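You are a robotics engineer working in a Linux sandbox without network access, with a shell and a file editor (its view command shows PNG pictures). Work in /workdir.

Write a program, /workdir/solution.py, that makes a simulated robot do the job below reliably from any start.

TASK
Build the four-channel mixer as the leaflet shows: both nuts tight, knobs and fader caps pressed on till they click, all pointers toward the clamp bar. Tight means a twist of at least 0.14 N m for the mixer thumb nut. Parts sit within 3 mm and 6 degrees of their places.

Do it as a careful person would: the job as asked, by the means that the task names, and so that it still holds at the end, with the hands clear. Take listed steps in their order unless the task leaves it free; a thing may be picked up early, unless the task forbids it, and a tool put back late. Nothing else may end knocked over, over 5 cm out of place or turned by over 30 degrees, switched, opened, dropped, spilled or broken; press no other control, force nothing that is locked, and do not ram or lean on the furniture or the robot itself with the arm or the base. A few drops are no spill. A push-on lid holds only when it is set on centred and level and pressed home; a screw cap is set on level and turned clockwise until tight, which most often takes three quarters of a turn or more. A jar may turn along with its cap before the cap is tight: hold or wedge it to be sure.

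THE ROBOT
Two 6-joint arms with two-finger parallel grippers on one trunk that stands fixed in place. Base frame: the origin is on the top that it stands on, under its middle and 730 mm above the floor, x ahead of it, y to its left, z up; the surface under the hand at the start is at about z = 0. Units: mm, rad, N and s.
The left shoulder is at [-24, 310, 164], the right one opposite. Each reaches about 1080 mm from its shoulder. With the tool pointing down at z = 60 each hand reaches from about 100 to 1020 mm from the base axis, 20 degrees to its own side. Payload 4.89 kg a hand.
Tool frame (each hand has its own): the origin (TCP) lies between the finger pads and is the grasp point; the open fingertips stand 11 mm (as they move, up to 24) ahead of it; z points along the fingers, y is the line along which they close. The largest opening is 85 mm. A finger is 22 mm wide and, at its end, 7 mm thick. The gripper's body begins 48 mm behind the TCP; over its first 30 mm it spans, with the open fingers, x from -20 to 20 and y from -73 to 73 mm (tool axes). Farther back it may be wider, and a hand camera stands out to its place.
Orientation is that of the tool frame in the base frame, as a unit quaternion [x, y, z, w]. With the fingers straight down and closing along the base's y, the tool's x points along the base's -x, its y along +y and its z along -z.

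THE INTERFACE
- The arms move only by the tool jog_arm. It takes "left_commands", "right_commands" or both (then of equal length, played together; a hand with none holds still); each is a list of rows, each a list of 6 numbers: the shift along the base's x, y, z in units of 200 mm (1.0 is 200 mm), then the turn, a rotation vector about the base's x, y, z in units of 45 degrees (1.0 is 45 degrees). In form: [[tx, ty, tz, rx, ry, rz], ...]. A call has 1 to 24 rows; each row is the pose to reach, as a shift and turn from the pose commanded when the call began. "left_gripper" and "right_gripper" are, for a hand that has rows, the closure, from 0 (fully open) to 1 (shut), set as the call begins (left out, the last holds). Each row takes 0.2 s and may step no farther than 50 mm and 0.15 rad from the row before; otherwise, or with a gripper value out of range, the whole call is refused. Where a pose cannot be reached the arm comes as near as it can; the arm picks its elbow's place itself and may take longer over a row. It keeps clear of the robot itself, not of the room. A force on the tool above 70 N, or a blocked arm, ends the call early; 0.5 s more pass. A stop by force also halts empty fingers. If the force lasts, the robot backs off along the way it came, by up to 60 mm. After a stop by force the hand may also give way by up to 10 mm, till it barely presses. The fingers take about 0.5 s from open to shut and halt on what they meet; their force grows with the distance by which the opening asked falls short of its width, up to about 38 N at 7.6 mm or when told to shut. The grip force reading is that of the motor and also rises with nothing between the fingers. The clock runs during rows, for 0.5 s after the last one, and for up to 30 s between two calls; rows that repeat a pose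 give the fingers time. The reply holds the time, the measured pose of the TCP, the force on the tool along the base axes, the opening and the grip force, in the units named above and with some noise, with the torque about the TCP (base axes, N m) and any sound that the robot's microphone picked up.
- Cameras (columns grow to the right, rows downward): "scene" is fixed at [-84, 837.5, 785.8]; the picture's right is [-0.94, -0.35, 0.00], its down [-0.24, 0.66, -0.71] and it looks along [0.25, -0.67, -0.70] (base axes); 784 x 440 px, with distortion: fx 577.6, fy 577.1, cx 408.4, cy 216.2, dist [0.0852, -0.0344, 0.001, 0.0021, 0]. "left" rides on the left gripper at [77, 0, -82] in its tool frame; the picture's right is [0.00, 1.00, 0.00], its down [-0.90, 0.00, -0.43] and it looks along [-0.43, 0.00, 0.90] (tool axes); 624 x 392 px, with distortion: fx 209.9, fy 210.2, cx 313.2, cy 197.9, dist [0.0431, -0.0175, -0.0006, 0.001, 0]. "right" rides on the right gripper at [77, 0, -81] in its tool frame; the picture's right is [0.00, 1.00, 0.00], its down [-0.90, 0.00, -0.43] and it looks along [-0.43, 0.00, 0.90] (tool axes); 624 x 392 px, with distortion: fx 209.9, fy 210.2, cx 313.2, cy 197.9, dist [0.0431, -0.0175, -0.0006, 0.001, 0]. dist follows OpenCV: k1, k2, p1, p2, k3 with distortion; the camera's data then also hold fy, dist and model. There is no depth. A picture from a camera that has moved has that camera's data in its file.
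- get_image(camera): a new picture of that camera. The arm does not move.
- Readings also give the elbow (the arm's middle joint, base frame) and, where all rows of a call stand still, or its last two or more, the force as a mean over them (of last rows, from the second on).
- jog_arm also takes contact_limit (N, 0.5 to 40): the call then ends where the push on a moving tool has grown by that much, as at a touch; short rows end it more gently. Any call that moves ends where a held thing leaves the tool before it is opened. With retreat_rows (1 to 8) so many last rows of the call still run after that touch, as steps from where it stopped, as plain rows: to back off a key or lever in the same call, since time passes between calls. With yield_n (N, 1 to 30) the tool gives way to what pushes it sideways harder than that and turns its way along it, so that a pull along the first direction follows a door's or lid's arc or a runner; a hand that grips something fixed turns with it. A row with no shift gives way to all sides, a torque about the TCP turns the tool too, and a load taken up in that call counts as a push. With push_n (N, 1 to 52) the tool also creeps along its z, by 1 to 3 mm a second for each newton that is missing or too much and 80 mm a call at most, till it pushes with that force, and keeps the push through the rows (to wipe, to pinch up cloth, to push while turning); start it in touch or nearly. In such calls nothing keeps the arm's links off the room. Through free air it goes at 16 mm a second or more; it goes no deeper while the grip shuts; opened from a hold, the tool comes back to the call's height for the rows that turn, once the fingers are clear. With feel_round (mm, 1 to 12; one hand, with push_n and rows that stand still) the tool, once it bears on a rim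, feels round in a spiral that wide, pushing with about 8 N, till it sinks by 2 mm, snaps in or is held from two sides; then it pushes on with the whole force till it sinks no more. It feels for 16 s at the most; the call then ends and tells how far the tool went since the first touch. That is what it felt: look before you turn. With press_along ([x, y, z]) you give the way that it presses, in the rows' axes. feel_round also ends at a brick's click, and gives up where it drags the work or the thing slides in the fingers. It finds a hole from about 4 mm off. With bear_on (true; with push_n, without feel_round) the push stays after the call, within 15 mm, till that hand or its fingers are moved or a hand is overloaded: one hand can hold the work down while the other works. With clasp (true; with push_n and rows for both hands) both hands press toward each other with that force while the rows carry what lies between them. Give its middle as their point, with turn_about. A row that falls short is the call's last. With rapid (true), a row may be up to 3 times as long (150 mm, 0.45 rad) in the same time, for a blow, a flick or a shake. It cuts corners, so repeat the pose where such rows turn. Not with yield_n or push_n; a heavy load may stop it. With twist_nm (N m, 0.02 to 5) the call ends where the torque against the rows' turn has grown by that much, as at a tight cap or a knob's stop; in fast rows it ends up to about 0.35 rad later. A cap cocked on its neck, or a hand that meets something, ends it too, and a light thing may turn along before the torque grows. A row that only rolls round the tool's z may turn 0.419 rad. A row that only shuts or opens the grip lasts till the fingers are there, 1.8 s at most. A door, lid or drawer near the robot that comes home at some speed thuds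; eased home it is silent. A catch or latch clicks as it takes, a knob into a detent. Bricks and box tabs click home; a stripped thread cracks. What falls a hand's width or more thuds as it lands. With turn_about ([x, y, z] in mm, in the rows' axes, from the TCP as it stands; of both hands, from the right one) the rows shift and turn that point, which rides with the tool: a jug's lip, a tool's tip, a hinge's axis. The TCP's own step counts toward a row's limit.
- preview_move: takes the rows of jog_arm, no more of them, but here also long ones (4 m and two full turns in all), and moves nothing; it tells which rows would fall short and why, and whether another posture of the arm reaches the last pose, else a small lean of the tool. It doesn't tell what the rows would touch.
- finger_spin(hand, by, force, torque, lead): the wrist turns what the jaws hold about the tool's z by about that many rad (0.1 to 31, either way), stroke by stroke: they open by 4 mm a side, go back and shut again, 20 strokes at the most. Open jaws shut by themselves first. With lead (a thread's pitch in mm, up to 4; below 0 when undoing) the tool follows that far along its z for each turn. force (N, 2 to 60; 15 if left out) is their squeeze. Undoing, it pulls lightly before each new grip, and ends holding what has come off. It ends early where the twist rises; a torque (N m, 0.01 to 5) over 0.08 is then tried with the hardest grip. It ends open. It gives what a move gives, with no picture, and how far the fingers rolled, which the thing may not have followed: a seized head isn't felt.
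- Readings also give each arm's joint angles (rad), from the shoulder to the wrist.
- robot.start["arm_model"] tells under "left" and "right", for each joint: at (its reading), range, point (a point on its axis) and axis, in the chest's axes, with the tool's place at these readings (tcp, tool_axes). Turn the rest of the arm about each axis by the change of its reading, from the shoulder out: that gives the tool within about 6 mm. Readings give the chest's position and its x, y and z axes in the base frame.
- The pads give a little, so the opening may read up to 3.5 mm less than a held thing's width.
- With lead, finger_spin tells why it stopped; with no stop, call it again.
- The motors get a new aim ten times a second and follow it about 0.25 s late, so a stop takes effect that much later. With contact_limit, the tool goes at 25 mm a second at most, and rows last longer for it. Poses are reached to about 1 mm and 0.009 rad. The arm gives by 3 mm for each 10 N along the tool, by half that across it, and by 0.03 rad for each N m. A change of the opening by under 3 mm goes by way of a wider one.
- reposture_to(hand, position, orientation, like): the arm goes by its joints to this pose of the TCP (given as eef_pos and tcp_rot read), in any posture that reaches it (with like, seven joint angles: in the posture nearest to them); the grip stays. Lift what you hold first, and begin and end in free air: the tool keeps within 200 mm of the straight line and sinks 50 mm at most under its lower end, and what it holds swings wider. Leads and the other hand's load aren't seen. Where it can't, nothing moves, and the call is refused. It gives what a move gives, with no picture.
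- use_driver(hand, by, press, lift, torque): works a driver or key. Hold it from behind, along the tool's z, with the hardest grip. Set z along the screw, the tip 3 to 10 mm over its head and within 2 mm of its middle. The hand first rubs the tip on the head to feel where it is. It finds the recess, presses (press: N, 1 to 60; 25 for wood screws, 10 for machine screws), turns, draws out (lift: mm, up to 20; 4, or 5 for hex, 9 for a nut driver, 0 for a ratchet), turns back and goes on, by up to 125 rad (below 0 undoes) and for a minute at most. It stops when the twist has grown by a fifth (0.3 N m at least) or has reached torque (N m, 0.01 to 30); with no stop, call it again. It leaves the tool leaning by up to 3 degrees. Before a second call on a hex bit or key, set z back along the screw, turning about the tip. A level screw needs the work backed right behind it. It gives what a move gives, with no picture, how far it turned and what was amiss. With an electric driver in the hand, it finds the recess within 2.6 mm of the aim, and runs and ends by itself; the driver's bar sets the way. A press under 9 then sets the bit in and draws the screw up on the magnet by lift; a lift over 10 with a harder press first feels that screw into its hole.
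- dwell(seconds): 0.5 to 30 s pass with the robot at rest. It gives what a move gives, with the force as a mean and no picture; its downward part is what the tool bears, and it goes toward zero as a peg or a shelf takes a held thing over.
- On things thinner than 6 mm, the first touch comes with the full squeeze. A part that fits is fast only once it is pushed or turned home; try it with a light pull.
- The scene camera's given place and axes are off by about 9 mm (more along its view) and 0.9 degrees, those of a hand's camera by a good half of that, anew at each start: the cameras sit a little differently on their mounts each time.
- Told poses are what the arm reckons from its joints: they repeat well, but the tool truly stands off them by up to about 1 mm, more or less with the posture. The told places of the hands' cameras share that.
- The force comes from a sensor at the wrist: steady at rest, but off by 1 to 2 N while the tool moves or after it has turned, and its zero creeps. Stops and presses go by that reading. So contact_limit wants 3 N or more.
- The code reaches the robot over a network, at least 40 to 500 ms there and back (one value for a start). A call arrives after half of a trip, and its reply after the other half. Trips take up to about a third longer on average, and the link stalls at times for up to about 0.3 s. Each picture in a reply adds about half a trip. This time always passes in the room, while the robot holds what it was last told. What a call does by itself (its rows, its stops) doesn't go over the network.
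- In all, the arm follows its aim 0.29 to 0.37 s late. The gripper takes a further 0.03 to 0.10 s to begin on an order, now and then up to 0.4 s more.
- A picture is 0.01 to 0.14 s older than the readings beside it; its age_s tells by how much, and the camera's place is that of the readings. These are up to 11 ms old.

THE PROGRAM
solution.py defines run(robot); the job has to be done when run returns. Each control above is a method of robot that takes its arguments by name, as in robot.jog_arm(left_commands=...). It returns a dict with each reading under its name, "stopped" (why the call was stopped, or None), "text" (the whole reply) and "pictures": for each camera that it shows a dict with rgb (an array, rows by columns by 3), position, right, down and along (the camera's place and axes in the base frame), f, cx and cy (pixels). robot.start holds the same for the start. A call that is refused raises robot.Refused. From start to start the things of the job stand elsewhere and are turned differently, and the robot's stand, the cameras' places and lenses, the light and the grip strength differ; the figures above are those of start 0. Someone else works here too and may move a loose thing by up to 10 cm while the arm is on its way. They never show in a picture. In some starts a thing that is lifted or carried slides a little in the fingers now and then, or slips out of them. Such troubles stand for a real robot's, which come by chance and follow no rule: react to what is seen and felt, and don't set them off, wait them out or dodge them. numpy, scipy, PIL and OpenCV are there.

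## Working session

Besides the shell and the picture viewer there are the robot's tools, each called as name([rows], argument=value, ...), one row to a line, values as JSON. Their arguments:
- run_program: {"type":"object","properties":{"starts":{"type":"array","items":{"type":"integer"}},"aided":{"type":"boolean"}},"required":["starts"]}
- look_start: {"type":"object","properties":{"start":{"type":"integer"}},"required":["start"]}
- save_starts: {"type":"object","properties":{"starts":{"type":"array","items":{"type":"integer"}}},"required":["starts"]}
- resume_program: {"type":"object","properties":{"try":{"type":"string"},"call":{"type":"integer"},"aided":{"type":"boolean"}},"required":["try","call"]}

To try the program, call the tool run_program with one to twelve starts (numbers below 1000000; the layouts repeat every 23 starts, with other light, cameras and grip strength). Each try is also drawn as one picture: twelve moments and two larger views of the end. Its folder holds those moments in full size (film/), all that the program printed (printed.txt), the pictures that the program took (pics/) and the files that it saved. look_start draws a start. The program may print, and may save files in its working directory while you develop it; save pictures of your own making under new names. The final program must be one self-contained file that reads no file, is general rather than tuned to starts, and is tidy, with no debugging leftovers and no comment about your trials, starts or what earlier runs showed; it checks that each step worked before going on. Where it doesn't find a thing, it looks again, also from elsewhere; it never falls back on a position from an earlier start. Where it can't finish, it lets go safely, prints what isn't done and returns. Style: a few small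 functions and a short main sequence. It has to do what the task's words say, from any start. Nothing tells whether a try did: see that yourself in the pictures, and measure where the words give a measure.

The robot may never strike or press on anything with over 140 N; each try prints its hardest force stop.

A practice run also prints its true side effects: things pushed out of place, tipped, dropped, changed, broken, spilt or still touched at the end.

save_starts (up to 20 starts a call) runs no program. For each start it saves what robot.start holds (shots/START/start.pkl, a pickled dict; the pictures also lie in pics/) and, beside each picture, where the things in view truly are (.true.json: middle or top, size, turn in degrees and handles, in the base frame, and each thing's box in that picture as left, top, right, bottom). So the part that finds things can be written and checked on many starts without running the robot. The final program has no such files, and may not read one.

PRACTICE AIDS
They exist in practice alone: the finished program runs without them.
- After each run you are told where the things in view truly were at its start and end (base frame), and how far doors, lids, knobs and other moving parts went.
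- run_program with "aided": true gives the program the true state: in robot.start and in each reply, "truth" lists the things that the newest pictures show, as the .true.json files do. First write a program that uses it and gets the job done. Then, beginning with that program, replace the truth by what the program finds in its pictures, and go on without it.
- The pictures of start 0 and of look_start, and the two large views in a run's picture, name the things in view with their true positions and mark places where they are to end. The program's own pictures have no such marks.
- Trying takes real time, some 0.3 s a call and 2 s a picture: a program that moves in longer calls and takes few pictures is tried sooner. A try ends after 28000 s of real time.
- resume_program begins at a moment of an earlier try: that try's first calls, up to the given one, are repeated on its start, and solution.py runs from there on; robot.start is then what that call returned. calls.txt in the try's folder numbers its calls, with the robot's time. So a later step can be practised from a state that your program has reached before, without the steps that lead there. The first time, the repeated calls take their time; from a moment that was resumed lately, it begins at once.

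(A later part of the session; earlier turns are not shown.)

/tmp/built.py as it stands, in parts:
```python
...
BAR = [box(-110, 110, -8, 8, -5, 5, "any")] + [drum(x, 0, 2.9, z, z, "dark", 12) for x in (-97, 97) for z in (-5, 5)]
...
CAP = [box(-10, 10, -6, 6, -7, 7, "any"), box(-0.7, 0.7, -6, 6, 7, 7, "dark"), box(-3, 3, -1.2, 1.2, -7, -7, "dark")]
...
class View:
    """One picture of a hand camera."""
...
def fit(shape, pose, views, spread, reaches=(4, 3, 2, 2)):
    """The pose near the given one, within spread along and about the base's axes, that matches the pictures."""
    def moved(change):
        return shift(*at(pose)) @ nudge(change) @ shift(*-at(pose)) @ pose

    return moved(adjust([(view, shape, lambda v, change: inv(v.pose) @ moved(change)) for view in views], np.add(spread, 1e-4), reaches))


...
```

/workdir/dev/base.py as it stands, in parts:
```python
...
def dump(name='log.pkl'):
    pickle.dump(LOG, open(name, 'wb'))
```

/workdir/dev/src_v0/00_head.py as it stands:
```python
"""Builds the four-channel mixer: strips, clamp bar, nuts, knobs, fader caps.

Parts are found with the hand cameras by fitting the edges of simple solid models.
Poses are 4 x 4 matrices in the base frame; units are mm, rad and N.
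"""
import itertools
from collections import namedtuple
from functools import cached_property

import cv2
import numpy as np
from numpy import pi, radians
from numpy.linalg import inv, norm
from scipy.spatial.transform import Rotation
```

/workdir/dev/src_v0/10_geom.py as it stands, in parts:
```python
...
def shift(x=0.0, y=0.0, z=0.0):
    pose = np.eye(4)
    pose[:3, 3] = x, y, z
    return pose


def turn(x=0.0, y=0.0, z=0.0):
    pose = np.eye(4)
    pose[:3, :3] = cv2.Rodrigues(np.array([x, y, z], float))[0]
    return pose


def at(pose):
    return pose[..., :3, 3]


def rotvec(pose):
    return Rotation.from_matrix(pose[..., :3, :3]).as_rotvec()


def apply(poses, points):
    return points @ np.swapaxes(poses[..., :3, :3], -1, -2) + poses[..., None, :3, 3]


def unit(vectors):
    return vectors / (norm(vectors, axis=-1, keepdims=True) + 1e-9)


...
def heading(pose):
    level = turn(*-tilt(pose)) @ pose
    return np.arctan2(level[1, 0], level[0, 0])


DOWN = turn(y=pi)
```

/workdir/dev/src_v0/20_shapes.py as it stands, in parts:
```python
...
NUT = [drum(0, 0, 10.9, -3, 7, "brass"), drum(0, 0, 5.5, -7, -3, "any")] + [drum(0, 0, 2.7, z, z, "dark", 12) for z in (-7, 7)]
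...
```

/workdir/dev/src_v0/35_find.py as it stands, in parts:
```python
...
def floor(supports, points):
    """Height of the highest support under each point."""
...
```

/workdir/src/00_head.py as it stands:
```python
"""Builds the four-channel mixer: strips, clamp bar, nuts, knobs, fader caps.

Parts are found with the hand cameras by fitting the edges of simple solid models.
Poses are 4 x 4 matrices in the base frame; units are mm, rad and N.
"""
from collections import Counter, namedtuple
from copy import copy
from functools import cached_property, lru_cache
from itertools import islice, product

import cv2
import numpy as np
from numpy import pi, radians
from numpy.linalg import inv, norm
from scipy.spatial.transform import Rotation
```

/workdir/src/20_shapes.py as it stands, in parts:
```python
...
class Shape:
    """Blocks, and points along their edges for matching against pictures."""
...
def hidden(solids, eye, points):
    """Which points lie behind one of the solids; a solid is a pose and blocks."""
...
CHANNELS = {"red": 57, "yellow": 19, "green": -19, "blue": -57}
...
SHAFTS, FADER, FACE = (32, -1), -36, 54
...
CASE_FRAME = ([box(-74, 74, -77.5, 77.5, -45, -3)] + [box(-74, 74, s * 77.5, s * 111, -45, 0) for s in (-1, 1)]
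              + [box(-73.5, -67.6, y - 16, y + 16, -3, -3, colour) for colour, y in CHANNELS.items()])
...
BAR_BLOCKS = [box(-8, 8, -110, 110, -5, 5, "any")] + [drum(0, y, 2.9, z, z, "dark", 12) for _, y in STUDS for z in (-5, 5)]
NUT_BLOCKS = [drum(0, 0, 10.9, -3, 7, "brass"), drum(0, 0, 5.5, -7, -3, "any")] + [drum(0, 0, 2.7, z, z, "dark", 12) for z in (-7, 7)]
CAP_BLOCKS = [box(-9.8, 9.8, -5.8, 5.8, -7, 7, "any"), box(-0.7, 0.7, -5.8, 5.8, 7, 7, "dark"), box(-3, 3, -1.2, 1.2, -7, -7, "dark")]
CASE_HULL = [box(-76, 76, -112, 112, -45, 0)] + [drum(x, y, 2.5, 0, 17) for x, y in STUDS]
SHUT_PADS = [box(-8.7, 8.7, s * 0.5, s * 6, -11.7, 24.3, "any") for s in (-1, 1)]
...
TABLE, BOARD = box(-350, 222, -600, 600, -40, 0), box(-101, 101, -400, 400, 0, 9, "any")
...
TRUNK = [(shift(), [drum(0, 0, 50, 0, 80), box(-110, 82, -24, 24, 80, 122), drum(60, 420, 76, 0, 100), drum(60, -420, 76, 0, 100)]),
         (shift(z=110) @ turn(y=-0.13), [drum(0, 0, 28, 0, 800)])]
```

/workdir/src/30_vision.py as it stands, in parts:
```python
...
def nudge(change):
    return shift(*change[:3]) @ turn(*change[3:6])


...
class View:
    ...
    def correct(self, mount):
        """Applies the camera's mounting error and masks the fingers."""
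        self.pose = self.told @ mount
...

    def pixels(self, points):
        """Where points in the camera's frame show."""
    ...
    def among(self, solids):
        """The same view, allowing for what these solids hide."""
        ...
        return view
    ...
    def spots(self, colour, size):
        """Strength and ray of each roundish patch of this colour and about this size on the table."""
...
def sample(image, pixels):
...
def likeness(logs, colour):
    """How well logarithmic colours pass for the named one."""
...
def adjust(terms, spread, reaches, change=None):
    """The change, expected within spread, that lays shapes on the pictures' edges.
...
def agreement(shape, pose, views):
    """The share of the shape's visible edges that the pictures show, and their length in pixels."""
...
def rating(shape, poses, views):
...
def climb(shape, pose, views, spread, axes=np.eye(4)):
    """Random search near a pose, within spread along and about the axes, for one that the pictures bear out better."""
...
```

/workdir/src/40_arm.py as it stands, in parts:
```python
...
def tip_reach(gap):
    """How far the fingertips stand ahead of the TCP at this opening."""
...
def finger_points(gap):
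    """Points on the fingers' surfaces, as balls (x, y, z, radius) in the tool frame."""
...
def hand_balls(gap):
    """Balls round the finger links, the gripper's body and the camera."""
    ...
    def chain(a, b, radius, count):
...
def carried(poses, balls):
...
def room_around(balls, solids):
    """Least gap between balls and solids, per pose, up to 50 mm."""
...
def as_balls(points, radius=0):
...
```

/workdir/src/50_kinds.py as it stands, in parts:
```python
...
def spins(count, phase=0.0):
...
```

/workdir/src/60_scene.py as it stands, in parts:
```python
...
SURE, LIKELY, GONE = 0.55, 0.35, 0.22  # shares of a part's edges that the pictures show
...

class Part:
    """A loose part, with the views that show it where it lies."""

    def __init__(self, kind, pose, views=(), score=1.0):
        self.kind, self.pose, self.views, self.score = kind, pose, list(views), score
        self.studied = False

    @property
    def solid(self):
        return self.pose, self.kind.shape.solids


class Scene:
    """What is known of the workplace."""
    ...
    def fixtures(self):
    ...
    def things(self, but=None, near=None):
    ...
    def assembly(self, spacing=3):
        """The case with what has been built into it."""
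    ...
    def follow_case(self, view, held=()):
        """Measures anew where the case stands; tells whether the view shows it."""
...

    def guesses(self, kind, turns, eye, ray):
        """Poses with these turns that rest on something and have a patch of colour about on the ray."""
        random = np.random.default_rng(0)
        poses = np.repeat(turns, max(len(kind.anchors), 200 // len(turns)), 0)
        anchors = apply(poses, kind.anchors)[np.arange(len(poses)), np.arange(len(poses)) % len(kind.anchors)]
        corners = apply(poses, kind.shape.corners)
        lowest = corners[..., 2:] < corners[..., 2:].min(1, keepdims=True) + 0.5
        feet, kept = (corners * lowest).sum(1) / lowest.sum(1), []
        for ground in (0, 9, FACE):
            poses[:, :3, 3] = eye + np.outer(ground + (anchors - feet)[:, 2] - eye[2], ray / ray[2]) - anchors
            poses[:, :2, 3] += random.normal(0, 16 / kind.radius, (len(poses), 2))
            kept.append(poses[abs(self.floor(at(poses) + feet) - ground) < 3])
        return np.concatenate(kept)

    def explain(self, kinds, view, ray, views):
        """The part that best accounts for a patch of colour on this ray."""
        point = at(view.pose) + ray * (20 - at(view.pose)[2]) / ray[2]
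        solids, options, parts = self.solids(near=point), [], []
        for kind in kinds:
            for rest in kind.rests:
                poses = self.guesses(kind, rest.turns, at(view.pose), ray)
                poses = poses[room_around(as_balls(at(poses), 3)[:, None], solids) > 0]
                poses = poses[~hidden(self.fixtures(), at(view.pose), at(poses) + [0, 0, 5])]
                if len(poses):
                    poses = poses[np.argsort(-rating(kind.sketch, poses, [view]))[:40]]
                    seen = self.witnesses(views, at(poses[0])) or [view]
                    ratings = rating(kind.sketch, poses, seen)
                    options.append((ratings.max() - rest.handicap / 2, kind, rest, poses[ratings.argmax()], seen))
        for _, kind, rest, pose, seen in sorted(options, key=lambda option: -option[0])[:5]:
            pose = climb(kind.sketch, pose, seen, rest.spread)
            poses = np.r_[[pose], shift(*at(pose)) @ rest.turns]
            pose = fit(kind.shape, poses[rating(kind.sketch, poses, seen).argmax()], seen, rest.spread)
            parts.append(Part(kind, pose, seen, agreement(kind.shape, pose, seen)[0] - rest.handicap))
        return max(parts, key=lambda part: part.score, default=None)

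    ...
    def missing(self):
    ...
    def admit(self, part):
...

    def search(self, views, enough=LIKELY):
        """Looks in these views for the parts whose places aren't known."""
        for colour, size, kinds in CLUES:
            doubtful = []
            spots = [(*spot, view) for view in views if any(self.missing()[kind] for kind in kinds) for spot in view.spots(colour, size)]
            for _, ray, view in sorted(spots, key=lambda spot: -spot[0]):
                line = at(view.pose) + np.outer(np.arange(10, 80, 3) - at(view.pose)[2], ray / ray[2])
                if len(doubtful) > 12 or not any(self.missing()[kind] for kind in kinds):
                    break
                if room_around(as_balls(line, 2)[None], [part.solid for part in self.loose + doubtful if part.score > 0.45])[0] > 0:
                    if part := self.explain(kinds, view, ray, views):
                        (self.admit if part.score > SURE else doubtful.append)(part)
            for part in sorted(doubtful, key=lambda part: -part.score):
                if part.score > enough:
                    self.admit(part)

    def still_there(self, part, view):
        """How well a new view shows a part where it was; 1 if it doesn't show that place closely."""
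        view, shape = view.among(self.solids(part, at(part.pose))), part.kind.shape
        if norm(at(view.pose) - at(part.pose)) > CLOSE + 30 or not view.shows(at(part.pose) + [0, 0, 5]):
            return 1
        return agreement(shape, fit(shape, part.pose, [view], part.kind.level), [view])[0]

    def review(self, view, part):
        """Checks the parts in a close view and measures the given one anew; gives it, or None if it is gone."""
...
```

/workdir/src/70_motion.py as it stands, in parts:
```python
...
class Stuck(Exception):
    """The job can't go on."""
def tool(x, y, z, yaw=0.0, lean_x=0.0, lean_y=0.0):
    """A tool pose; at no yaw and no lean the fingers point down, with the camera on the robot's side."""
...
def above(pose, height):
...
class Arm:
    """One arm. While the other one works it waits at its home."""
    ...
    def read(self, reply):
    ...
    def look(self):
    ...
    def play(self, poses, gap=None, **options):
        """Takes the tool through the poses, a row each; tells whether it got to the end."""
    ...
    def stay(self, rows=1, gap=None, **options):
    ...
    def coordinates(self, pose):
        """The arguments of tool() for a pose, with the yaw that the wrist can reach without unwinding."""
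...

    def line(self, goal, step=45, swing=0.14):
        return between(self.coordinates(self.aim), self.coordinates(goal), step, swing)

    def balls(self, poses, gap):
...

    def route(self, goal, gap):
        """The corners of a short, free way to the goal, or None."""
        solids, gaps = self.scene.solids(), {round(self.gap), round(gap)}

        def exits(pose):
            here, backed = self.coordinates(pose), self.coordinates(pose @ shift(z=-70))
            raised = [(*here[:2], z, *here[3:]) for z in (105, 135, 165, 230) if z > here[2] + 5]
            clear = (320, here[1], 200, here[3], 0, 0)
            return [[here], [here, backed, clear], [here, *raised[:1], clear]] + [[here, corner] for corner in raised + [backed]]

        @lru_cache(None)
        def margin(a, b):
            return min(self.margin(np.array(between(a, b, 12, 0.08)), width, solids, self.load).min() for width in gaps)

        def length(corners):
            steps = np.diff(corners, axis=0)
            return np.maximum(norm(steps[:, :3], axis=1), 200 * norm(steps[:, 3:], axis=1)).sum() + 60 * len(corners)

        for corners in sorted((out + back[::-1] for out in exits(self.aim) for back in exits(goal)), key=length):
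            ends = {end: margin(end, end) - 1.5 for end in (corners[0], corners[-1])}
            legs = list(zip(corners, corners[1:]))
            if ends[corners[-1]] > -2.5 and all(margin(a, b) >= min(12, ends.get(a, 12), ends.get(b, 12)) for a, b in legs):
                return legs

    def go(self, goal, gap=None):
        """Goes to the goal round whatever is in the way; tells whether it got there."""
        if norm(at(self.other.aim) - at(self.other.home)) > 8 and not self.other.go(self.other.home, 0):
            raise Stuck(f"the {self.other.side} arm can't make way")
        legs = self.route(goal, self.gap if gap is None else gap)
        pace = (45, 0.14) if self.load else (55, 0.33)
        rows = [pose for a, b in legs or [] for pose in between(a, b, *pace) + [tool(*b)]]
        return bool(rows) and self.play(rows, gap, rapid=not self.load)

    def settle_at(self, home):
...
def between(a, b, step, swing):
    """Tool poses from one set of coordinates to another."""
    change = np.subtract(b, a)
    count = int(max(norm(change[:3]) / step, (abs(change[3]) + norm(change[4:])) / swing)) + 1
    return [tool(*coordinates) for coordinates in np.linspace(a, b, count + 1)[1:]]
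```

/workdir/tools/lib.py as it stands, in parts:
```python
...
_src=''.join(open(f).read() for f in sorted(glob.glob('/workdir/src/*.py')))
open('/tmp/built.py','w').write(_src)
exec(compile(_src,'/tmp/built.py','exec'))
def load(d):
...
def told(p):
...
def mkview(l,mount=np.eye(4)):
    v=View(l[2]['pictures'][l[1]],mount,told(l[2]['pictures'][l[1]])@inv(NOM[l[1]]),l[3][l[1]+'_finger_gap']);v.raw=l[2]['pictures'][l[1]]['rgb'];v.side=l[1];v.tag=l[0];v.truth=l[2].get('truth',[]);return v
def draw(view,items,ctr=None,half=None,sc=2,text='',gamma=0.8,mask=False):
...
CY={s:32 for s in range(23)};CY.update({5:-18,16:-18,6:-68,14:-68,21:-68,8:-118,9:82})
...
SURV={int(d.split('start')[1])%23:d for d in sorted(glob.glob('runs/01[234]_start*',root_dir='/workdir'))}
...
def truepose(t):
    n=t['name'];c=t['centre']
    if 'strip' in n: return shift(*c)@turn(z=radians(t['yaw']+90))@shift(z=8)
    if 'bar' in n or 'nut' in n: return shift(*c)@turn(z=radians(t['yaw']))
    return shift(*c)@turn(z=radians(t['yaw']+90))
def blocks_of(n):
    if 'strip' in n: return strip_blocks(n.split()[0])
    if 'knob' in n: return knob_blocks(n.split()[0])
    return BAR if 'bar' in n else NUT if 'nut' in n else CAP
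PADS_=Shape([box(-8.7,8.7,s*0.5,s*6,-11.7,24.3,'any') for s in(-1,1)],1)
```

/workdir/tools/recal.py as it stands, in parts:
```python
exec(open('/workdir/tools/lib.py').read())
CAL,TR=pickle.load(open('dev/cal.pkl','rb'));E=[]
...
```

```bash
cd /workdir; python - <<'E'
p='src/70_motion.py';s=open(p).read()
a=s.index('    def route');b=s.index('    def go')
s=s[:a]+'''    def route(self, goal, gap):
        """The legs of a short, free way to the goal, or None. Near its ends it may be as narrow as they are."""
        solids, gaps = self.scene.solids(), {round(self.gap), round(gap)}

        def margin(points):
            return np.min([self.margin(np.array([tool(*point) for point in points]), width, solids, self.load) for width in gaps], 0)

        def exits(here):
            backed, clear = self.coordinates(tool(*here) @ shift(z=-70)), (320, here[1], 200, here[3], 0, 0)
            raised = [(*here[:2], z, *here[3:]) for z in (105, 135, 165, 230) if z > here[2] + 5]
            return [[here], [here, backed, clear], [here, *raised[:1], clear]] + [[here, corner] for corner in raised + [backed]]

        @lru_cache(None)
        def free(a, b):
            points = between(a, b, 12, 0.08)
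            away = norm((points[:, None] - ends) * (1, 1, 0, 60, 150, 150), axis=2)
            return (margin(points) >= np.minimum(12, (narrowest + 0.1 * away).min(1))).all()

        def length(corners):
            steps = np.diff(corners, axis=0)
            return np.maximum(norm(steps[:, :3], axis=1), 200 * norm(steps[:, 3:], axis=1)).sum() + 60 * len(corners)

        ends = [self.coordinates(self.aim), self.coordinates(goal)]
        narrowest = margin(ends) - 2
        for corners in sorted((out + back[::-1] for out in exits(ends[0]) for back in exits(ends[1])), key=length):
            legs = list(zip(corners, corners[1:]))
            if narrowest[1] > -4 and all(free(*leg) for leg in legs):
                return legs

'''+s[b:]
s=s.replace("rows = [pose for a, b in legs or [] for pose in between(a, b, *pace) + [tool(*b)]]","rows = [tool(*point) for a, b in legs or [] for point in (*between(a, b, *pace), b)]")
s=s.replace('''    def line(self, goal, step=45, swing=0.14):
        return between(self.coordinates(self.aim), self.coordinates(goal), step, swing)
''','''    def slide(self, goal, gap=None, **options):
        """Goes straight to a pose nearby."""
        return self.play([tool(*point) for point in between(self.coordinates(self.aim), self.coordinates(goal), 20, 0.1)], gap, **options)
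''')
s=s.replace('''    """Tool poses from one set of coordinates to another."""''','''    """Even steps from one set of tool coordinates to another."""''').replace("return [tool(*coordinates) for coordinates in np.linspace(a, b, count + 1)[1:]]","return np.linspace(a, b, count + 1)[1:]")
open(p,'w').write(s)
E
cat > src/75_plan.py <<'E'


# ---------------------------------------------------------------- planning

HOVER = 36  # height over a grip from which the hand looks and comes down
Grip = namedtuple("Grip", "cost arm pose width opening")  # pose: the tool in the part's frame
Move = namedtuple("Move", "grip place station")  # to a place in the case's frame, or else to a free spot


def awkwardness(arm, poses, gap, solids):
    """A cost for working at each tool pose, coming from above; infinite where there is no room."""
    margins = arm.margin(np.concatenate([above(poses, height) for height in (0, HOVER / 2, HOVER)]), gap, solids).reshape(3, -1)
    cost = np.arccos(np.minimum(-poses[:, 2, 2], 1)) - 0.3 * np.minimum(margins.min(0), 3) - 0.04 * np.minimum(margins[2], 25)
    return np.where(margins.min(0) > 0, cost + 0.004 * np.maximum(norm(at(poses) - arm.foot, axis=1), 550), np.inf)


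def finger_places(kind, pose, solids, straight):
    """Cost, tool pose in the part's frame, width and opening of the best place for the fingers at each handle and lean."""
    offsets = np.array([(0, 0)] if straight else list(product((0, 3, -3, 6, -6), (0, 2, -2, -4))))
    for handle, lean in product(kind.handles, [0] if straight else np.arange(-12, 12) * pi / 12):
        nominal = handle.frame @ turn(y=lean) @ DOWN @ shift(z=handle.depth - tip_reach(handle.width))
        if (straight and handle.cost) or (pose @ nominal)[2, 2] > -0.45:
            continue
        tools, options = np.array([nominal @ shift(aside, 0, deeper) for aside, deeper in offsets]), []
        for extra, penalty in ((12, 0), (6, 0.4)):
            opened, shut = finger_points(handle.width + extra), finger_points(handle.width)
            room = room_around(carried(pose @ tools, np.r_[opened, shut]), solids) - 1.3
            own = room_around(carried(tools, np.r_[opened, hand_balls(handle.width)]), [(np.eye(4), kind.shape.solids)]) - 1
            overhang = np.clip(kind.shape.corners[:, 2].min() - apply(tools, shut[:, :3])[..., 2].min(1), 0, 5)
            cost = handle.cost + penalty + 0.05 * abs(offsets[:, 0]) + 0.25 * abs(offsets[:, 1]) + 0.25 * overhang
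            options += [(cost[i] - 0.3 * min(room[i], 3), cost[i], tools[i], handle.width, handle.width + extra) for i in np.flatnonzero((room > 0) & (own > 0))]
        if options:
            yield min(options, key=lambda option: option[0])[1:]


def grips(cell, part, pose, straight):
    """The ways for either arm to take a part that lies at this pose, the best first; if straight, only those fit for building."""
    found, solids = [], cell.scene.solids(part)
    for cost, place, width, opening in finger_places(part.kind, pose, cell.scene.solids(part, at(pose)), straight):
        both = np.array([place, place @ turn(z=pi)])
        for arm in cell.arms:
            for grip, extra in zip(both, awkwardness(arm, pose @ both, opening, solids)):
                if extra < np.inf:
                    found.append(Grip(cost + extra + effort(arm, arm.aim, pose @ grip) + cell.distrust(pose @ grip), arm, grip, width, opening))
    return sorted(found, key=lambda grip: grip.cost)


def effort(arm, start, goal):
    change = np.subtract(arm.coordinates(goal), arm.coordinates(start))
    return 0.0008 * norm(change[:3]) + 0.12 * norm(change[3:])


def direct_move(cell, part, pose, step):
    """The best move that takes a part from this pose right to its place, or None."""
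    options, solids = [], cell.scene.solids(part)
    for grip in grips(cell, part, pose, True)[:12]:
        places = step.place @ np.array(part.kind.twins)
        tools = above(cell.scene.case @ places @ grip.pose, part.kind.drop + 1.5)
        for place, goal, cost in zip(places, tools, awkwardness(grip.arm, tools, grip.width + 6, solids)):
            if cost < np.inf:
                options.append((grip.cost + cost + effort(grip.arm, pose @ grip.pose, goal), Move(grip, place, None)))
    return min(options, key=lambda option: option[0])[1] if options else None


def stations(cell, part, grip, rest):
    """Free, level places where a part in this grip can be laid down in this way, the best first."""
    scene, kind, random = cell.scene, part.kind, np.random.default_rng(0)
    tools = rest.turns @ grip.pose
    turns = rest.turns[(tools[:, 2, 2] < -0.45) & (abs(tools[:, 2, 1]) < 0.2)]
    if not len(turns):
        return []
    poses = turns[random.integers(len(turns), size=1500)]
    poses[:, :3, 3] = apply(scene.bench, random.uniform((-170, -380, 0), (70, 380, 0), (len(poses), 3)))
    ground = scene.floor(at(poses))
    poses[:, 2, 3] = ground - apply(poses, kind.shape.corners)[..., 2].min(1)
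    ring = apply(poses, kind.shape.corners + 20 * unit(kind.shape.corners))[:, ::1 + 2 * kind.round]
    poses = poses[(scene.floor(ring.reshape(-1, 3)).reshape(len(poses), -1) == ground[:, None]).all(1) & (abs(ground) < 10)]
    room = room_around(carried(poses, kind.balls), scene.things(part) + [(scene.case, CASE_HULL)] + TRUNK)
    poses, room = poses[room > 16][:80], room[room > 16][:80]
    if not len(poses):
        return []
    cost = awkwardness(grip.arm, above(poses @ grip.pose, 5), grip.width + 12, scene.solids(part)) - 0.03 * room
    cost += [effort(grip.arm, part.pose @ grip.pose, pose @ grip.pose) + 0.002 * norm(at(pose) - at(scene.case)) for pose in poses]
    return [poses[i] for i in np.argsort(cost) if cost[i] < np.inf]


def first_move(cell, part, pose, step, stops):
    """The first move of a way to the part's place on which it is laid down so many times, or None."""
    if not stops:
        return direct_move(cell, part, pose, step)
    for grip in grips(cell, part, pose, False)[:40]:
        for station in stations(cell, part, grip, part.kind.rests[stops - 1])[:3]:
            if first_move(cell, part, station, step, stops - 1):
                return Move(grip, None, station)


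def plan(cell, part, step):
    """A part goes right to its place if it can; else it is first stood up in the open, and before that laid there on its side."""
    for stops in range(3 if part.pose[2, 2] < 0.8 else 2):
        if move := first_move(cell, part, part.pose, step, stops):
            return move


def vantage(cell, point, direction):
    """An arm and a tool pose for a close view of a point, about from this direction; or None."""
    options, solids = [], cell.scene.solids()
    leans = [(0, 0)] + [0.45 * spin[:2, 0] for spin in spins(6)]
    ways = [(spin @ turn(y=slant))[:3, 2] for spin in spins(12) for slant in (0.45, 0.8)]
    for arm in cell.arms:
        poses, costs = [], []
        for yaw, lean in product(np.arange(-6, 6) * pi / 6, leans):
            pose = tool(0, 0, 0, yaw, *lean)
            camera = pose @ CAMERAS[arm.side]
            for way in ways:
                right, down, along = -way @ camera[:3, :3]
                if abs(right) < 0.7 * along and -0.5 * along < down < 0.03 * along:
                    poses.append(shift(*point + 180 * way - at(camera)) @ pose)
                    costs.append(4 * norm(way - direction) + effort(arm, arm.aim, poses[-1]))
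        costs = np.where(arm.margin(np.array(poses), 0, solids) > 14, costs, np.inf)
        clear = (i for i in np.argsort(costs) if costs[i] < np.inf and not hidden(cell.scene.fixtures(), at(poses[i] @ CAMERAS[arm.side]), point[None])[0])
        options += [(costs[i], arm, poses[i]) for i in islice(clear, 1)]
    return min(options, key=lambda option: option[0])[1:] if options else None
E
cat > src/80_work.py <<'E'


# ---------------------------------------------------------------- looking round

class Cell:
    """The robot's two arms and what they know."""

    def __init__(self, robot):
        self.scene, self.failures = Scene(), []
        self.arms = left, right = [Arm(robot, side, self.scene) for side in ("left", "right")]
        left.other, right.other = right, left

    def distrust(self, pose):
        """A cost for a grip like one that has failed."""
        return 0.8 * sum(norm(at(pose) - at(failed)) < 15 and norm(rotvec(inv(pose) @ failed)) < 0.2 for failed in self.failures)


def spot_case(scene, view):
    """The case's pose in a view, found by its row of coloured labels, or None."""
    sketch = scene.assembly(10)
    poses = np.array([shift(x, 0, FACE) @ turn(z=yaw) for x in range(200, 400, 3) for yaw in np.linspace(-0.3, 0.3, 13)])
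    poses = np.array([shift(y=y) for y in range(-260, 260, 4)])[:, None] @ poses
    labels = view.pixels(apply(inv(view.pose) @ poses, np.array([block.centre for block in CASE_FRAME if block.colour])))
    colours = sum(np.minimum(sample(likeness(view.logs, colour), labels[:, :, i]), 0.2) for i, colour in enumerate(CHANNELS))
    poses = poses.reshape(-1, 4, 4)[np.argsort(-colours.ravel())[:1000]]
    spread = np.array([4, 4, 6, 0, 0, 0.02])
    cases = [fit(sketch, climb(sketch, pose, [view], spread), [view], spread) for pose in poses[np.argsort(-rating(sketch, poses, [view]))[:5]]]
    case = max(cases, key=lambda pose: agreement(sketch, pose, [view])[0])
    return case if agreement(sketch, case, [view])[0] > 0.5 else None


def find_case(cell):
    """Draws the hands back from the wall, finds the case and sends the arms to either side of it."""
    scene, (left, right) = cell.scene, cell.arms
    for arm in cell.arms:
        arm.settle_at(tool(320, at(arm.aim)[1], 260))
    right.settle_at(tool(330, -430, 260))
    for y, yaw in ((0, 0), (-80, 0.5), (100, -0.5)):
        left.settle_at(tool(320, y, 240, yaw))
        if (case := spot_case(scene, left.look())) is not None:
            scene.case = shift(*at(case)[:2], FACE) @ turn(z=heading(case))
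            scene.bench = above(scene.case, -FACE)
            return
    raise Stuck("the case isn't in sight")


def solve_mount(scene, views, sightings):
    """The case's pose and the camera's mounting error that best fit these views of the case and of the shut finger pads."""
    rows = np.vstack([np.c_[np.eye(3)[:, :2], -view.told[:3, :3]] for view in views])
    x, y, *offset = np.linalg.lstsq(rows, np.concatenate([at(case) - [0, 0, FACE] for case in sightings]), rcond=None)[0]
    guess, shape = shift(x, y, FACE) @ turn(z=np.median([heading(case) for case in sightings])), scene.assembly()
    spread = [9, 9, 0.01, 0.001, 0.001, 0.1, 4, 4, 8, 0.01, 0.01, 0.01]
    terms = [(view, shape, lambda v, change: inv(v.told @ nudge(change[6:])) @ guess @ nudge(change)) for view in views]
    change = adjust(terms, spread, (6, 4, 3, 2, 2), np.r_[np.zeros(6), offset, np.zeros(3)])
    for view in map(copy, views):
        view.free = np.ones_like(view.free)
        terms.append((view, Shape(SHUT_PADS, 1), lambda v, change: inv(v.told @ nudge(change[6:])) @ v.tool))
    change = adjust(terms, spread, (3, 2, 2), change)
    return guess @ nudge(change), nudge(change[6:])


def calibrate(arm):
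    """Finds how the camera truly sits on this hand, from views of the case from several sides."""
    scene, side, views, sightings = arm.scene, np.sign(arm.foot[1]), [], []
    for x, y, z, yaw in ((0, 0, 170, 110), (0, 0, 170, -10), (0, 0, 170, -130), (37, 50, 120, 0), (0, 0, 150, -70), (10, 0, 150, 50)):
        if arm.go(shift(*at(scene.bench)) @ tool(x, side * y, z, side * radians(yaw)), 0):
            view = arm.look()
            if (case := spot_case(scene, view)) is not None:
                views.append(view)
                sightings.append(case)
        if len(views) >= 4:
            case, mount = solve_mount(scene, views, sightings)
            for view in views:
                view.correct(mount)
            if agreement(scene.assembly(), case, views)[0] > 0.65:
                scene.case, scene.bench, arm.mount = case, above(case, -FACE), mount
                return
    raise Stuck(f"the {arm.side} camera's views of the case don't agree")


def lookouts(arm, yaw=0.0):
    """Tool poses from which this arm's camera covers its side of the table."""
    middle = at(arm.scene.bench)[1]
    places = {"left": [(190, 110, 190, 0.26), (320, middle + 230, 200, 0.26), (340, middle + 410, 200, 0.17)],
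              "right": [(430, middle - 70, 190, 0), (190, -130, 190, 0.26), (290, middle - 270, 190, 0.26),
                        (430, middle - 340, 190, 0), (330, middle - 490, 190, 0.17)]}
    return [tool(min(x, 380) if yaw else x, y, z, yaw, 0, lean) for x, y, z, lean in places[arm.side]]


def survey(cell):
    """Calibrates both cameras, measures the board and finds the loose parts."""
    scene, views = cell.scene, []
    for arm in cell.arms:
        calibrate(arm)
        views += [arm.look() for pose in lookouts(arm) if arm.go(pose, 0)]
        arm.settle_at(tool(330, at(scene.bench)[1] + 400 * np.sign(arm.foot[1]), 250))
    scene.bench = fit(Shape([BOARD], 6), scene.bench, [view.among([(scene.case, CASE_HULL)]) for view in views], [2, 2, 0, 0, 0, 0.005])
    scene.search(views)


def find(cell, kind):
    """The loose parts of this kind; if none is known, looks over the table again, each round from other sides."""
    scene, views, last = cell.scene, [], at(max(cell.arms, key=lambda arm: norm(at(arm.aim) - at(arm.home))).aim)
    for yaw in (0, 1.2, -1.2, 2.3):
        for arm, pose in sorted(((arm, pose) for arm in cell.arms for pose in lookouts(arm, yaw)), key=lambda pair: norm(at(pair[1]) - last)):
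            if parts := [part for part in scene.loose if part.kind is kind]:
                return sorted(parts, key=lambda part: -part.score - part.pose[2, 2] - part.studied)
            if arm.go(pose, 0):
                views.append(arm.look())
                scene.search(views[-3:], LIKELY if yaw else 0.45)
    raise Stuck(f"no loose {kind.name} is in sight")


def study(cell, part):
    """Looks at a part that isn't standing upright from both of its ends."""
    for sense in (1, -1):
        way = unit(sense * unit(part.pose[:3, 2] * [1, 1, 0]) + [0, 0, 1]) if sense > 0 else way * [-1, -1, 1]
        arm, pose = vantage(cell, at(part.pose), way) or (None, None)
        if arm and arm.go(pose, 0) and not (part := cell.scene.review(arm.look(), part)):
            return
    part.studied = True


# ---------------------------------------------------------------- handling parts

def holding(arm, grip):
    if arm.load and arm.gap < grip.width - 4:
        arm.load = None
    return bool(arm.load)


def let_go(arm, extra=6):
    """Opens the fingers a little and lifts them clear."""
    arm.load = None
    arm.stay(2, min(85, arm.gap + extra))
    arm.slide(above(arm.aim, HOVER))


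def fetch(cell, part, grip):
    """Looks at a part from just above, takes it and lifts it; tells whether it is in the hand."""
    arm, scene, planned = grip.arm, cell.scene, part.pose @ grip.pose
    cell.failures.append(planned)
    if not arm.go(above(planned, HOVER), grip.opening) or not (part := scene.review(arm.look(), part)):
        return False
    twins = part.pose @ np.array(part.kind.twins)
    part.pose = twins[norm(rotvec(twins @ grip.pose @ inv(planned)), axis=1).argmin()]
    goal = part.pose @ grip.pose
    if norm(at(goal) - at(planned)) > 5 or norm(rotvec(goal @ inv(planned))) > 0.3 or arm.margin(goal[None], grip.opening, scene.solids(part))[0] < -1:
        cell.failures.pop()
        return False
    if arm.slide(above(goal, 22)) and arm.slide(goal, contact_limit=8) and arm.stay(1, 0) and -3 < arm.gap - grip.width < 2.5:
        cell.failures.pop()
        scene.loose.remove(part)
        arm.load, arm.hold = part.kind, inv(grip.pose)
        arm.slide(above(goal, HOVER))
        return holding(arm, grip)
    let_go(arm, max(0, grip.opening - arm.gap))
    return False


def measure_hold(arm, view):
    """Finds how the load sits in the fingers; tells whether the view shows it there."""
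    kind, options = arm.load, []
    spin = 0.3 if kind.round else 0.015
    for spread, handicap in (([1.5, 0.5, 0.2, 0, 0, spin], 0), ([4, 0.5, 4, 0, 0, spin], 0.03), ([4, 0.5, 4, spin / 5, 0.25, spin], 0.06)):
        pose = fit(kind.shape, climb(kind.sketch, view.tool @ arm.hold, [view], np.array(spread), view.tool), [view], spread, view.tool)
        options.append((agreement(kind.shape, pose, [view])[0] - handicap, pose))
    score, pose = max(options, key=lambda option: option[0])
    if score > LIKELY:
        arm.hold = inv(view.tool) @ pose
    return score > LIKELY


def set_down(cell, grip, station=None):
    """Lays the load down at a free spot."""
    arm, part = grip.arm, Part(grip.arm.load, grip.arm.aim @ grip.arm.hold)
    spare = (pose for rest in part.kind.rests[:2] for pose in stations(cell, part, grip, rest)[:3])
    for part.pose in chain([] if station is None else [station], spare):
        arrived = arm.go(above(part.pose @ grip.pose, 25))
        if not holding(arm, grip):
            return
        if arrived:
            measure_hold(arm, arm.look())
            if not arm.go(above(part.pose @ inv(arm.hold), 15)):
                part.pose = above(arm.aim @ arm.hold, -25)
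            arm.slide(above(arm.aim, at(part.pose)[2] - at(arm.aim @ arm.hold)[2] - 0.5), contact_limit=4)
            let_go(arm, 12)
            cell.scene.loose.append(part)
            return
    raise Stuck(f"there is no room to lay the {part.kind.name} down")


def line_up(cell, move):
    """Brings the load over its place, seeing both in one picture; gives the tool pose that seats it, or None."""
    arm, scene, rise = move.grip.arm, cell.scene, move.grip.arm.load.rise
    for _ in range(4):
        if not arm.go(above(scene.case @ move.place @ inv(arm.hold), rise)) or not holding(arm, move.grip):
            return None
        view = arm.look()
        if not measure_hold(arm, view) or not scene.follow_case(view, [(view.tool @ arm.hold, arm.load.shape.solids)]):
            return None
        goal = scene.case @ move.place @ inv(arm.hold)
        if goal[2, 2] > (-0.995 if arm.load is NUT else -0.95) or arm.margin(above(goal, arm.load.drop + 2)[None], arm.gap, scene.solids())[0] < -1:
            return None
        if norm(at(above(goal, rise)) - at(arm.aim)) < 3 and norm(rotvec(goal @ inv(arm.aim))) < 0.08:
            return goal if arm.slide(above(goal, rise - 7)) else None


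def lower(arm, goal, slack):
    """Lowers the load till it bears, feeling round if it meets a rim; gives how far it stays above its seat."""
    arm.clicked = False
    arm.slide(above(goal, -1), contact_limit=4)
    if at(arm.pose)[2] - at(goal)[2] > slack:
        arm.stay(2, push_n=10, feel_round=4)
    return at(arm.pose)[2] - at(goal)[2]


def lay_in(arm, goal):
    slack = arm.load.drop + 3
    return lower(arm, goal, slack) < slack


def press_on(arm, goal):
    arm.clicked = False
    arm.slide(above(goal, -1), contact_limit=4)
    if not arm.clicked:
        arm.stay(4, push_n=20)
    if not arm.clicked:
        arm.stay(2, push_n=22, feel_round=3)
    if arm.clicked:
        arm.stay(3, push_n=12)
    return arm.clicked or at(arm.pose)[2] - at(goal)[2] < 1


def screw_on(arm, goal):
    """Starts a nut on its stud, runs it down in long strokes and tightens it."""
    stud = at(goal @ arm.hold)[:2]
    if lower(arm, goal, 9.5) > 9.5:
        return False
    yaw = arm.coordinates(arm.aim)[3]
    yaws = yaw + np.arange(-56, 57) * 0.1
    free = arm.margin(np.array([tool(*stud, at(goal)[2] + 2, angle) for angle in yaws]), 31, arm.scene.solids()) > 1.5
    low, high = yaws[:56][~free[:56]].max(initial=yaws[0]) + 0.2, yaws[57:][~free[57:]].min(initial=yaws[-1]) - 0.2
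    arm.stay(2, push_n=6)
    start = arm.aim
    arm.play([shift(*stud) @ turn(z=angle) @ shift(*-stud) @ start for angle in np.linspace(0, max(low - yaw, -2), 16)[1:]], push_n=5)
    arm.load = None
    height = at(arm.pose)[2]
    for _ in range(int(50 / (high - low))):
        back = [tool(*stud, height, angle) for angle in np.linspace(arm.coordinates(arm.aim)[3], high, 16)]
        arm.play([arm.aim] * 2 + back, 31)
        sunk = max(height - 0.8 * (high - low) / (2 * pi), at(goal)[2] - 1)
        forth = [tool(*stud, *point) for point in np.linspace((height, high), (sunk, low), 16)]
        height = sunk
        if not arm.play(forth[:1] + forth, 19, twist_nm=0.15):
            break
    for _ in range(4):
        arm.read(arm.robot.finger_spin(hand=arm.side, by=4, force=20, torque=0.24, lead=0.8))
        arm.aim = arm.pose
        if "rose to the torque" in arm.text:
            return True
    return False


def build_in(cell, step, move):
    """Puts the load in its place and lets go; tells whether it is seen to sit there."""
    arm, scene = move.grip.arm, cell.scene
    seat = screw_on if step.kind is NUT else press_on if step.kind.radius < 20 else lay_in
    for _ in range(3):
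        if (goal := line_up(cell, move)) is None:
            return False
        seated = seat(arm, goal)
        if seated or not arm.load:
            let_go(arm)
            view = arm.look()
            scene.follow_case(view, [(scene.case @ step.place, step.kind.shape.solids)])
            return seated and sits_right(scene, step, view)
        arm.slide(above(goal, step.kind.rise))
    return False


def sits_right(scene, step, view):
    place, kind = scene.case @ step.place, step.kind
    views = [view.among([(scene.case, CASE_FRAME[:3])] + [solid for solid in scene.things(near=at(place)) if norm(solid[0] - place) > 1])]
    pose = fit(kind.shape, place, views, kind.level)
    return agreement(kind.shape, pose, views)[0] > LIKELY and norm(at(pose) - at(place)) < 3


def do_step(cell, step):
    """Brings one part to its place, by way of free spots if it lies badly."""
    for _ in range(14):
        parts = find(cell, step.kind)
        if parts[0].pose[2, 2] < 0.98 and not parts[0].studied:
            study(cell, parts[0])
            continue
        part, move = next(((part, move) for part in parts if (move := plan(cell, part, step))), (None, None))
        if not move:
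            raise Stuck(f"no hand can get at the {step.kind.name}")
        if fetch(cell, part, move.grip) and move.station is None and build_in(cell, step, move):
            return cell.scene.built.append(step)
        if holding(move.grip.arm, move.grip):
            set_down(cell, move.grip, move.station)
    raise Stuck(f"the {step.kind.name} won't go to its place")


def run(robot):
    cell = Cell(robot)
    try:
        find_case(cell)
        survey(cell)
        for step in STEPS:
            do_step(cell, step)
        print("The mixer is built.")
    except (Stuck, robot.Refused) as trouble:
        print(f"Stopped: {trouble}. Not done: {', '.join(step.kind.name for step in STEPS[len(cell.scene.built):])}.")
    for arm in cell.arms:
        arm.go(arm.home)
E
sed -i 's/from itertools import islice, product/from itertools import chain, islice, product/' src/00_head.py
```

```text
(no output)
```

```bash
cd /workdir; python - <<'E'
p='tools/lib.py';s=open(p).read()
s=s.replace("View(l[2]['pictures'][l[1]],mount,told(l[2]['pictures'][l[1]])@inv(NOM[l[1]]),l[3][l[1]+'_finger_gap'])","View(l[2]['pictures'][l[1]],l[1],mount,l[3][l[1]+'_finger_gap'])")
s=s.replace("if 'bar' in n or 'nut' in n: return","if 'nut' in n: return").replace("return BAR if 'bar' in n else NUT if 'nut' in n else CAP","return BAR_BLOCKS if 'bar' in n else NUT_BLOCKS if 'nut' in n else CAP_BLOCKS")
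s=s.replace("open('/tmp/built.py','w').write(_src)","open('/tmp/built.py','w').write(_src);cv2.setNumThreads(1)")
s="import os;os.environ['OMP_NUM_THREADS']=os.environ['OPENBLAS_NUM_THREADS']='1'\n"+s
s+='''
KINDS={s.kind.name:s.kind for s in STEPS}
def kindof(n): return KINDS[n.replace(' mixer','').replace(' channel','').replace('mixer ','')]
def compare(kind,P,truth):
    tr=[t for t in truth if 'tilt' in t and 'case' not in t['name'] and 'leaflet' not in t['name'] and 'board' not in t['name'] and kindof(t['name']) is kind]
    if not tr: return None
    c=at(P@shift(z=-8 if 'strip' in kind.name else 0));t=min(tr,key=lambda t:norm(c-t['centre']));e=c-t['centre']
    if norm(e)>18: return None
    per=360/len(kind.twins);dy=0 if t['tilt']>30 or kind is NUT else (np.degrees(heading(P))-t['yaw']-90+per/2)%per-per/2
    return np.r_[e,dy,np.degrees(np.arccos(P[2,2].clip(-1,1))),t['tilt']]
'''
open(p,'w').write(s)
E
cat > tools/inv.py <<'E'
exec(open('/workdir/tools/lib.py').read())
CAL,TR=pickle.load(open('dev/cal.pkl','rb'))
for s in map(int,sys.argv[1:]):
  L=load(SURV[s]);sc=Scene();t0=time.time();M={};msg=''
  c=spot_case(sc,mkview([l for l in L if l[0]=='first'][0]))
  if c is None or norm(at(c)[:2]-(293,CY[s]))>15: msg+=' FIRST %s'%(c is not None and at(c))
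  for side in('left','right'):
    V=[mkview(l) for l in L if l[0]=='cal' and l[1]==side];S=[spot_case(sc,v) for v in V]
    if any(x is None for x in S): msg+=' unseen %s'%[x is None for x in S]
    case,M[side]=solve_mount(sc,[v for v,x in zip(V,S) if x is not None],[x for x in S if x is not None])
    d=norm(at(M[side])-at(CAL[s,side][1]))
    if d>0.5: msg+=' mount %.1f'%d
  sc.case,sc.bench=case,above(case,-FACE);t1=time.time()
  V=[mkview(l,M[l[1]]) for l in L if l[0]=='survey']
  sc.bench=fit(Shape([BOARD],6),sc.bench,[v.among([(sc.case,CASE_HULL)]) for v in V],[2,2,0,0,0,.005])
  sc.search(V)
  for p in sc.loose:
    e=compare(p.kind,p.pose,TR[s])
    if e is None:
      if p.kind is not CAP or p.score<0.45: msg+='\n    ? %s %.2f %s'%(p.kind.name,p.score,at(p.pose).round())
    elif norm(e[:3])>3 or abs(e[3])>15 or abs(e[4]-e[5])>(8 if p.kind.radius<20 else 2.5) or p.score<.42: msg+='\n    %s %.2f %s'%(p.kind.name,p.score,e.round(1))
  pickle.dump((sc.case,sc.bench,[(p.kind.name,p.pose,p.score) for p in sc.loose]),open(f'dev/scene{s}.pkl','wb'))
  print(s,'t',round(t1-t0),round(time.time()-t1),(at(sc.bench)[:2]-(293,CY[s])).round(1),np.degrees(heading(sc.bench)).round(2),[k.name for k in sc.missing().elements()] or '',msg,flush=True)
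E
python tools/inv.py $(seq 0 11) > /tmp/o1 2>&1 & python tools/inv.py $(seq 12 22) > /tmp/o2 2>&1; wait; cat /tmp/o1 /tmp/o2 | tail -60
```

```text
0 t 3 36 [ 0.9 -0.5] 0.16 ['fader cap', 'fader cap'] 
    ? fader cap 0.36 [ 476. -118.    7.]
1 t 3 44 [-0.  -0.2] 0.08 ['fader cap'] 
    ? fader cap 0.35 [234.  81.  60.]
2 t 4 21 [0.5 0.5] 0.16  
3 t 6 21 [-0.4 -0.7] 0.07 ['fader cap'] 
4 t 4 47 [-0.4 -0.2] -0.03  
    clamp bar 0.73 [-0.3  0.4 -0.7 -0.1  7.7  0. ]
5 t 4 45 [-0.1 -0.8] 0.03 ['fader cap', 'fader cap'] 
6 t 3 49 [-0.9 -0.1] 0.12 ['thumb nut', 'fader cap', 'fader cap'] 
    clamp bar 0.53 [ 0.5 -2.1  4.9  0.4  8.2  0. ]
    ? fader cap 0.42 [  67. -256.    7.]
7 t 3 18 [-0.1 -0.2] 0.03  
    ? fader cap 0.40 [246.  16.  61.]
8 t 4 45 [0.2 0.8] 0.06 ['fader cap', 'fader cap'] 
    ? fader cap 0.36 [234. -86.  64.]
9 t 4 38 [1.  0.5] -0.02 ['fader cap'] 
    ? fader cap 0.36 [234.  83.  64.]
10 t 4 33 [-0.8  0.4] -0.09  
11 t 3 28 [ 0.1 -0.6] 0.02 ['fader cap', 'fader cap', 'fader cap'] 
    ? clamp bar 0.48 [329. 139.  26.]
12 t 3 29 [-0.8 -0.5] 0.08 ['fader cap'] 
    ? fader cap 0.41 [ -33. -438.   15.]
13 t 3 24 [-0.4  1.1] 0.05 ['fader cap', 'fader cap', 'fader cap'] 
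    clamp bar 0.79 [-0.5  1.5 -1.3 -0.   6.5  0. ]
14 t 4 34 [0.7 0.7] 0.04 ['fader cap'] 
    yellow strip 0.53 [0.4 0.4 1.  0.2 3.3 0. ]
    clamp bar 0.66 [ 0.6  0.3 -1.3 -0.4  7.4  4. ]
15 t 3 20 [-0.7  0.4] -0.06 ['fader cap', 'fader cap'] 
16 t 5 33 [-0.7 -0.6] 0.14 ['fader cap'] 
    ? clamp bar 0.42 [212.  25.  59.]
17 t 3 35 [ 0.3 -0.2] 0.13 ['fader cap'] 
    thumb nut 0.48 [-0.3 -0.6 -1.   0.   0.  11. ]
    thumb nut 0.41 [ 0.1 -0.2 -0.2  0.  90.  90. ]
18 t 3 22 [0.7 0.4] 0.12 ['fader cap', 'fader cap'] 
19 t 3 18 [-0.1 -0.4] 0.04 ['fader cap'] 
20 t 4 22 [-0.5  0.2] 0.01 ['fader cap', 'fader cap', 'fader cap'] 
21 t 3 32 [1.  0.5] -0.16 ['fader cap', 'fader cap'] 
22 t 3 38 [-1.   0.5] 0.02 ['fader cap', 'fader cap'] 
```

```bash
cd /workdir; python - <<'E'
p='src/60_scene.py';s=open(p).read()
a=s.index('    def search');b=s.index('    def still_there')
s=s[:a]+'''    def leads(self, views, colour, size):
        """Views and rays of the patches worth a closer look: strong ones first, those on the case last."""
        found = []
        for view in views:
            for strength, ray in view.spots(colour, size):
                high, low = on_ray(view, ray, [FACE + 8, 20])
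                if self.floor(high[None])[0] > 10:
                    found.append((strength - 9, view, ray))
                elif self.floor(low[None])[0] > -10 and not hidden(self.fixtures(), at(view.pose), low[None])[0]:
                    found.append((strength, view, ray))
        return [lead[1:] for lead in sorted(found, key=lambda lead: -lead[0]) if lead[0] > 0 or self.built]

    def search(self, views, enough=LIKELY):
        """Looks in these views for the parts whose places aren't known."""
        for colour, size, kinds in CLUES:
            doubtful = []
            for view, ray in self.leads(views, colour, size) if self.missing().keys() & set(kinds) else []:
                taken = [part.solid for part in self.loose] + [part.solid for part in doubtful if part.score > 0.45]
                if len(doubtful) > 20 or not self.missing().keys() & set(kinds):
                    break
                if room_around(as_balls(on_ray(view, ray, np.arange(0, 80, 3)), 3)[None], taken)[0] > 0:
                    if part := self.explain(kinds, view, ray, views):
                        (self.admit if part.score > SURE else doubtful.append)(part)
            for part in sorted(doubtful, key=lambda part: -part.score):
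                if part.score > enough + 0.1 * (at(part.pose)[2] > FACE):
                    self.admit(part)

'''+s[b:]
s=s.replace('''        point = at(view.pose) + ray * (20 - at(view.pose)[2]) / ray[2]
        solids, options, parts = self.solids(near=point), [], []''','''        solids, options, parts = self.solids(near=on_ray(view, ray, [20])[0]), [], []''')
s=s.replace("                poses = poses[~hidden(self.fixtures(), at(view.pose), at(poses) + [0, 0, 5])]\n","")
s=s.replace("def guesses(self, kind, turns, eye, ray)","def guesses(self, kind, turns, view, ray)").replace("self.guesses(kind, rest.turns, at(view.pose), ray)","self.guesses(kind, rest.turns, view, ray)")
s=s.replace("eye + np.outer(ground + (anchors - feet)[:, 2] - eye[2], ray / ray[2]) - anchors","on_ray(view, ray, ground + (anchors - feet)[:, 2]) - anchors")
s=s.replace('''class Part:''','''def on_ray(view, ray, heights):
    return at(view.pose) + np.outer(np.subtract(heights, at(view.pose)[2]), ray / ray[2])


class Part:''')
open(p,'w').write(s)
E
python tools/inv.py $(seq 0 11) > /tmp/o1 2>&1 & python tools/inv.py $(seq 12 22) > /tmp/o2 2>&1; wait; cat /tmp/o1 /tmp/o2 | tail -60
```

```text
0 t 4 44 [ 0.9 -0.5] 0.16  
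1 t 3 45 [-0.  -0.2] 0.08  
    ? fader cap 0.35 [ 502. -447.   12.]
2 t 3 21 [0.5 0.5] 0.16  
3 t 2 21 [-0.4 -0.7] 0.07  
4 t 3 45 [-0.4 -0.2] -0.03  
    clamp bar 0.73 [-0.3  0.4 -0.7 -0.1  7.7  0. ]
5 t 4 46 [-0.1 -0.8] 0.03  
6 t 4 45 [-0.9 -0.1] 0.12 ['thumb nut'] 
    clamp bar 0.53 [ 0.5 -2.1  4.9  0.4  8.2  0. ]
7 t 4 19 [-0.1 -0.2] 0.03  
8 t 4 49 [0.2 0.8] 0.06  
    ? fader cap 0.38 [ 501. -360.   10.]
9 t 4 46 [1.  0.5] -0.02  
10 t 4 47 [-0.8  0.4] -0.09  
11 t 2 23 [ 0.1 -0.6] 0.02  
12 t 4 50 [-0.8 -0.5] 0.08  
13 t 3 21 [-0.4  1.1] 0.05  
    clamp bar 0.79 [-0.5  1.5 -1.3 -0.   6.5  0. ]
14 t 3 40 [0.7 0.7] 0.04  
    yellow strip 0.53 [0.4 0.4 1.  0.2 3.3 0. ]
    clamp bar 0.66 [ 0.6  0.3 -1.3 -0.4  7.4  4. ]
15 t 3 17 [-0.7  0.4] -0.06  
16 t 4 21 [-0.7 -0.6] 0.14  
17 t 4 47 [ 0.3 -0.2] 0.13  
    thumb nut 0.48 [-0.3 -0.6 -1.   0.   0.  11. ]
    thumb nut 0.41 [ 0.1 -0.2 -0.2  0.  90.  90. ]
18 t 4 20 [0.7 0.4] 0.12  
19 t 4 24 [-0.1 -0.4] 0.04  
20 t 3 21 [-0.5  0.2] 0.01  
21 t 4 48 [1.  0.5] -0.16  
22 t 3 46 [-1.   0.5] 0.02  
```

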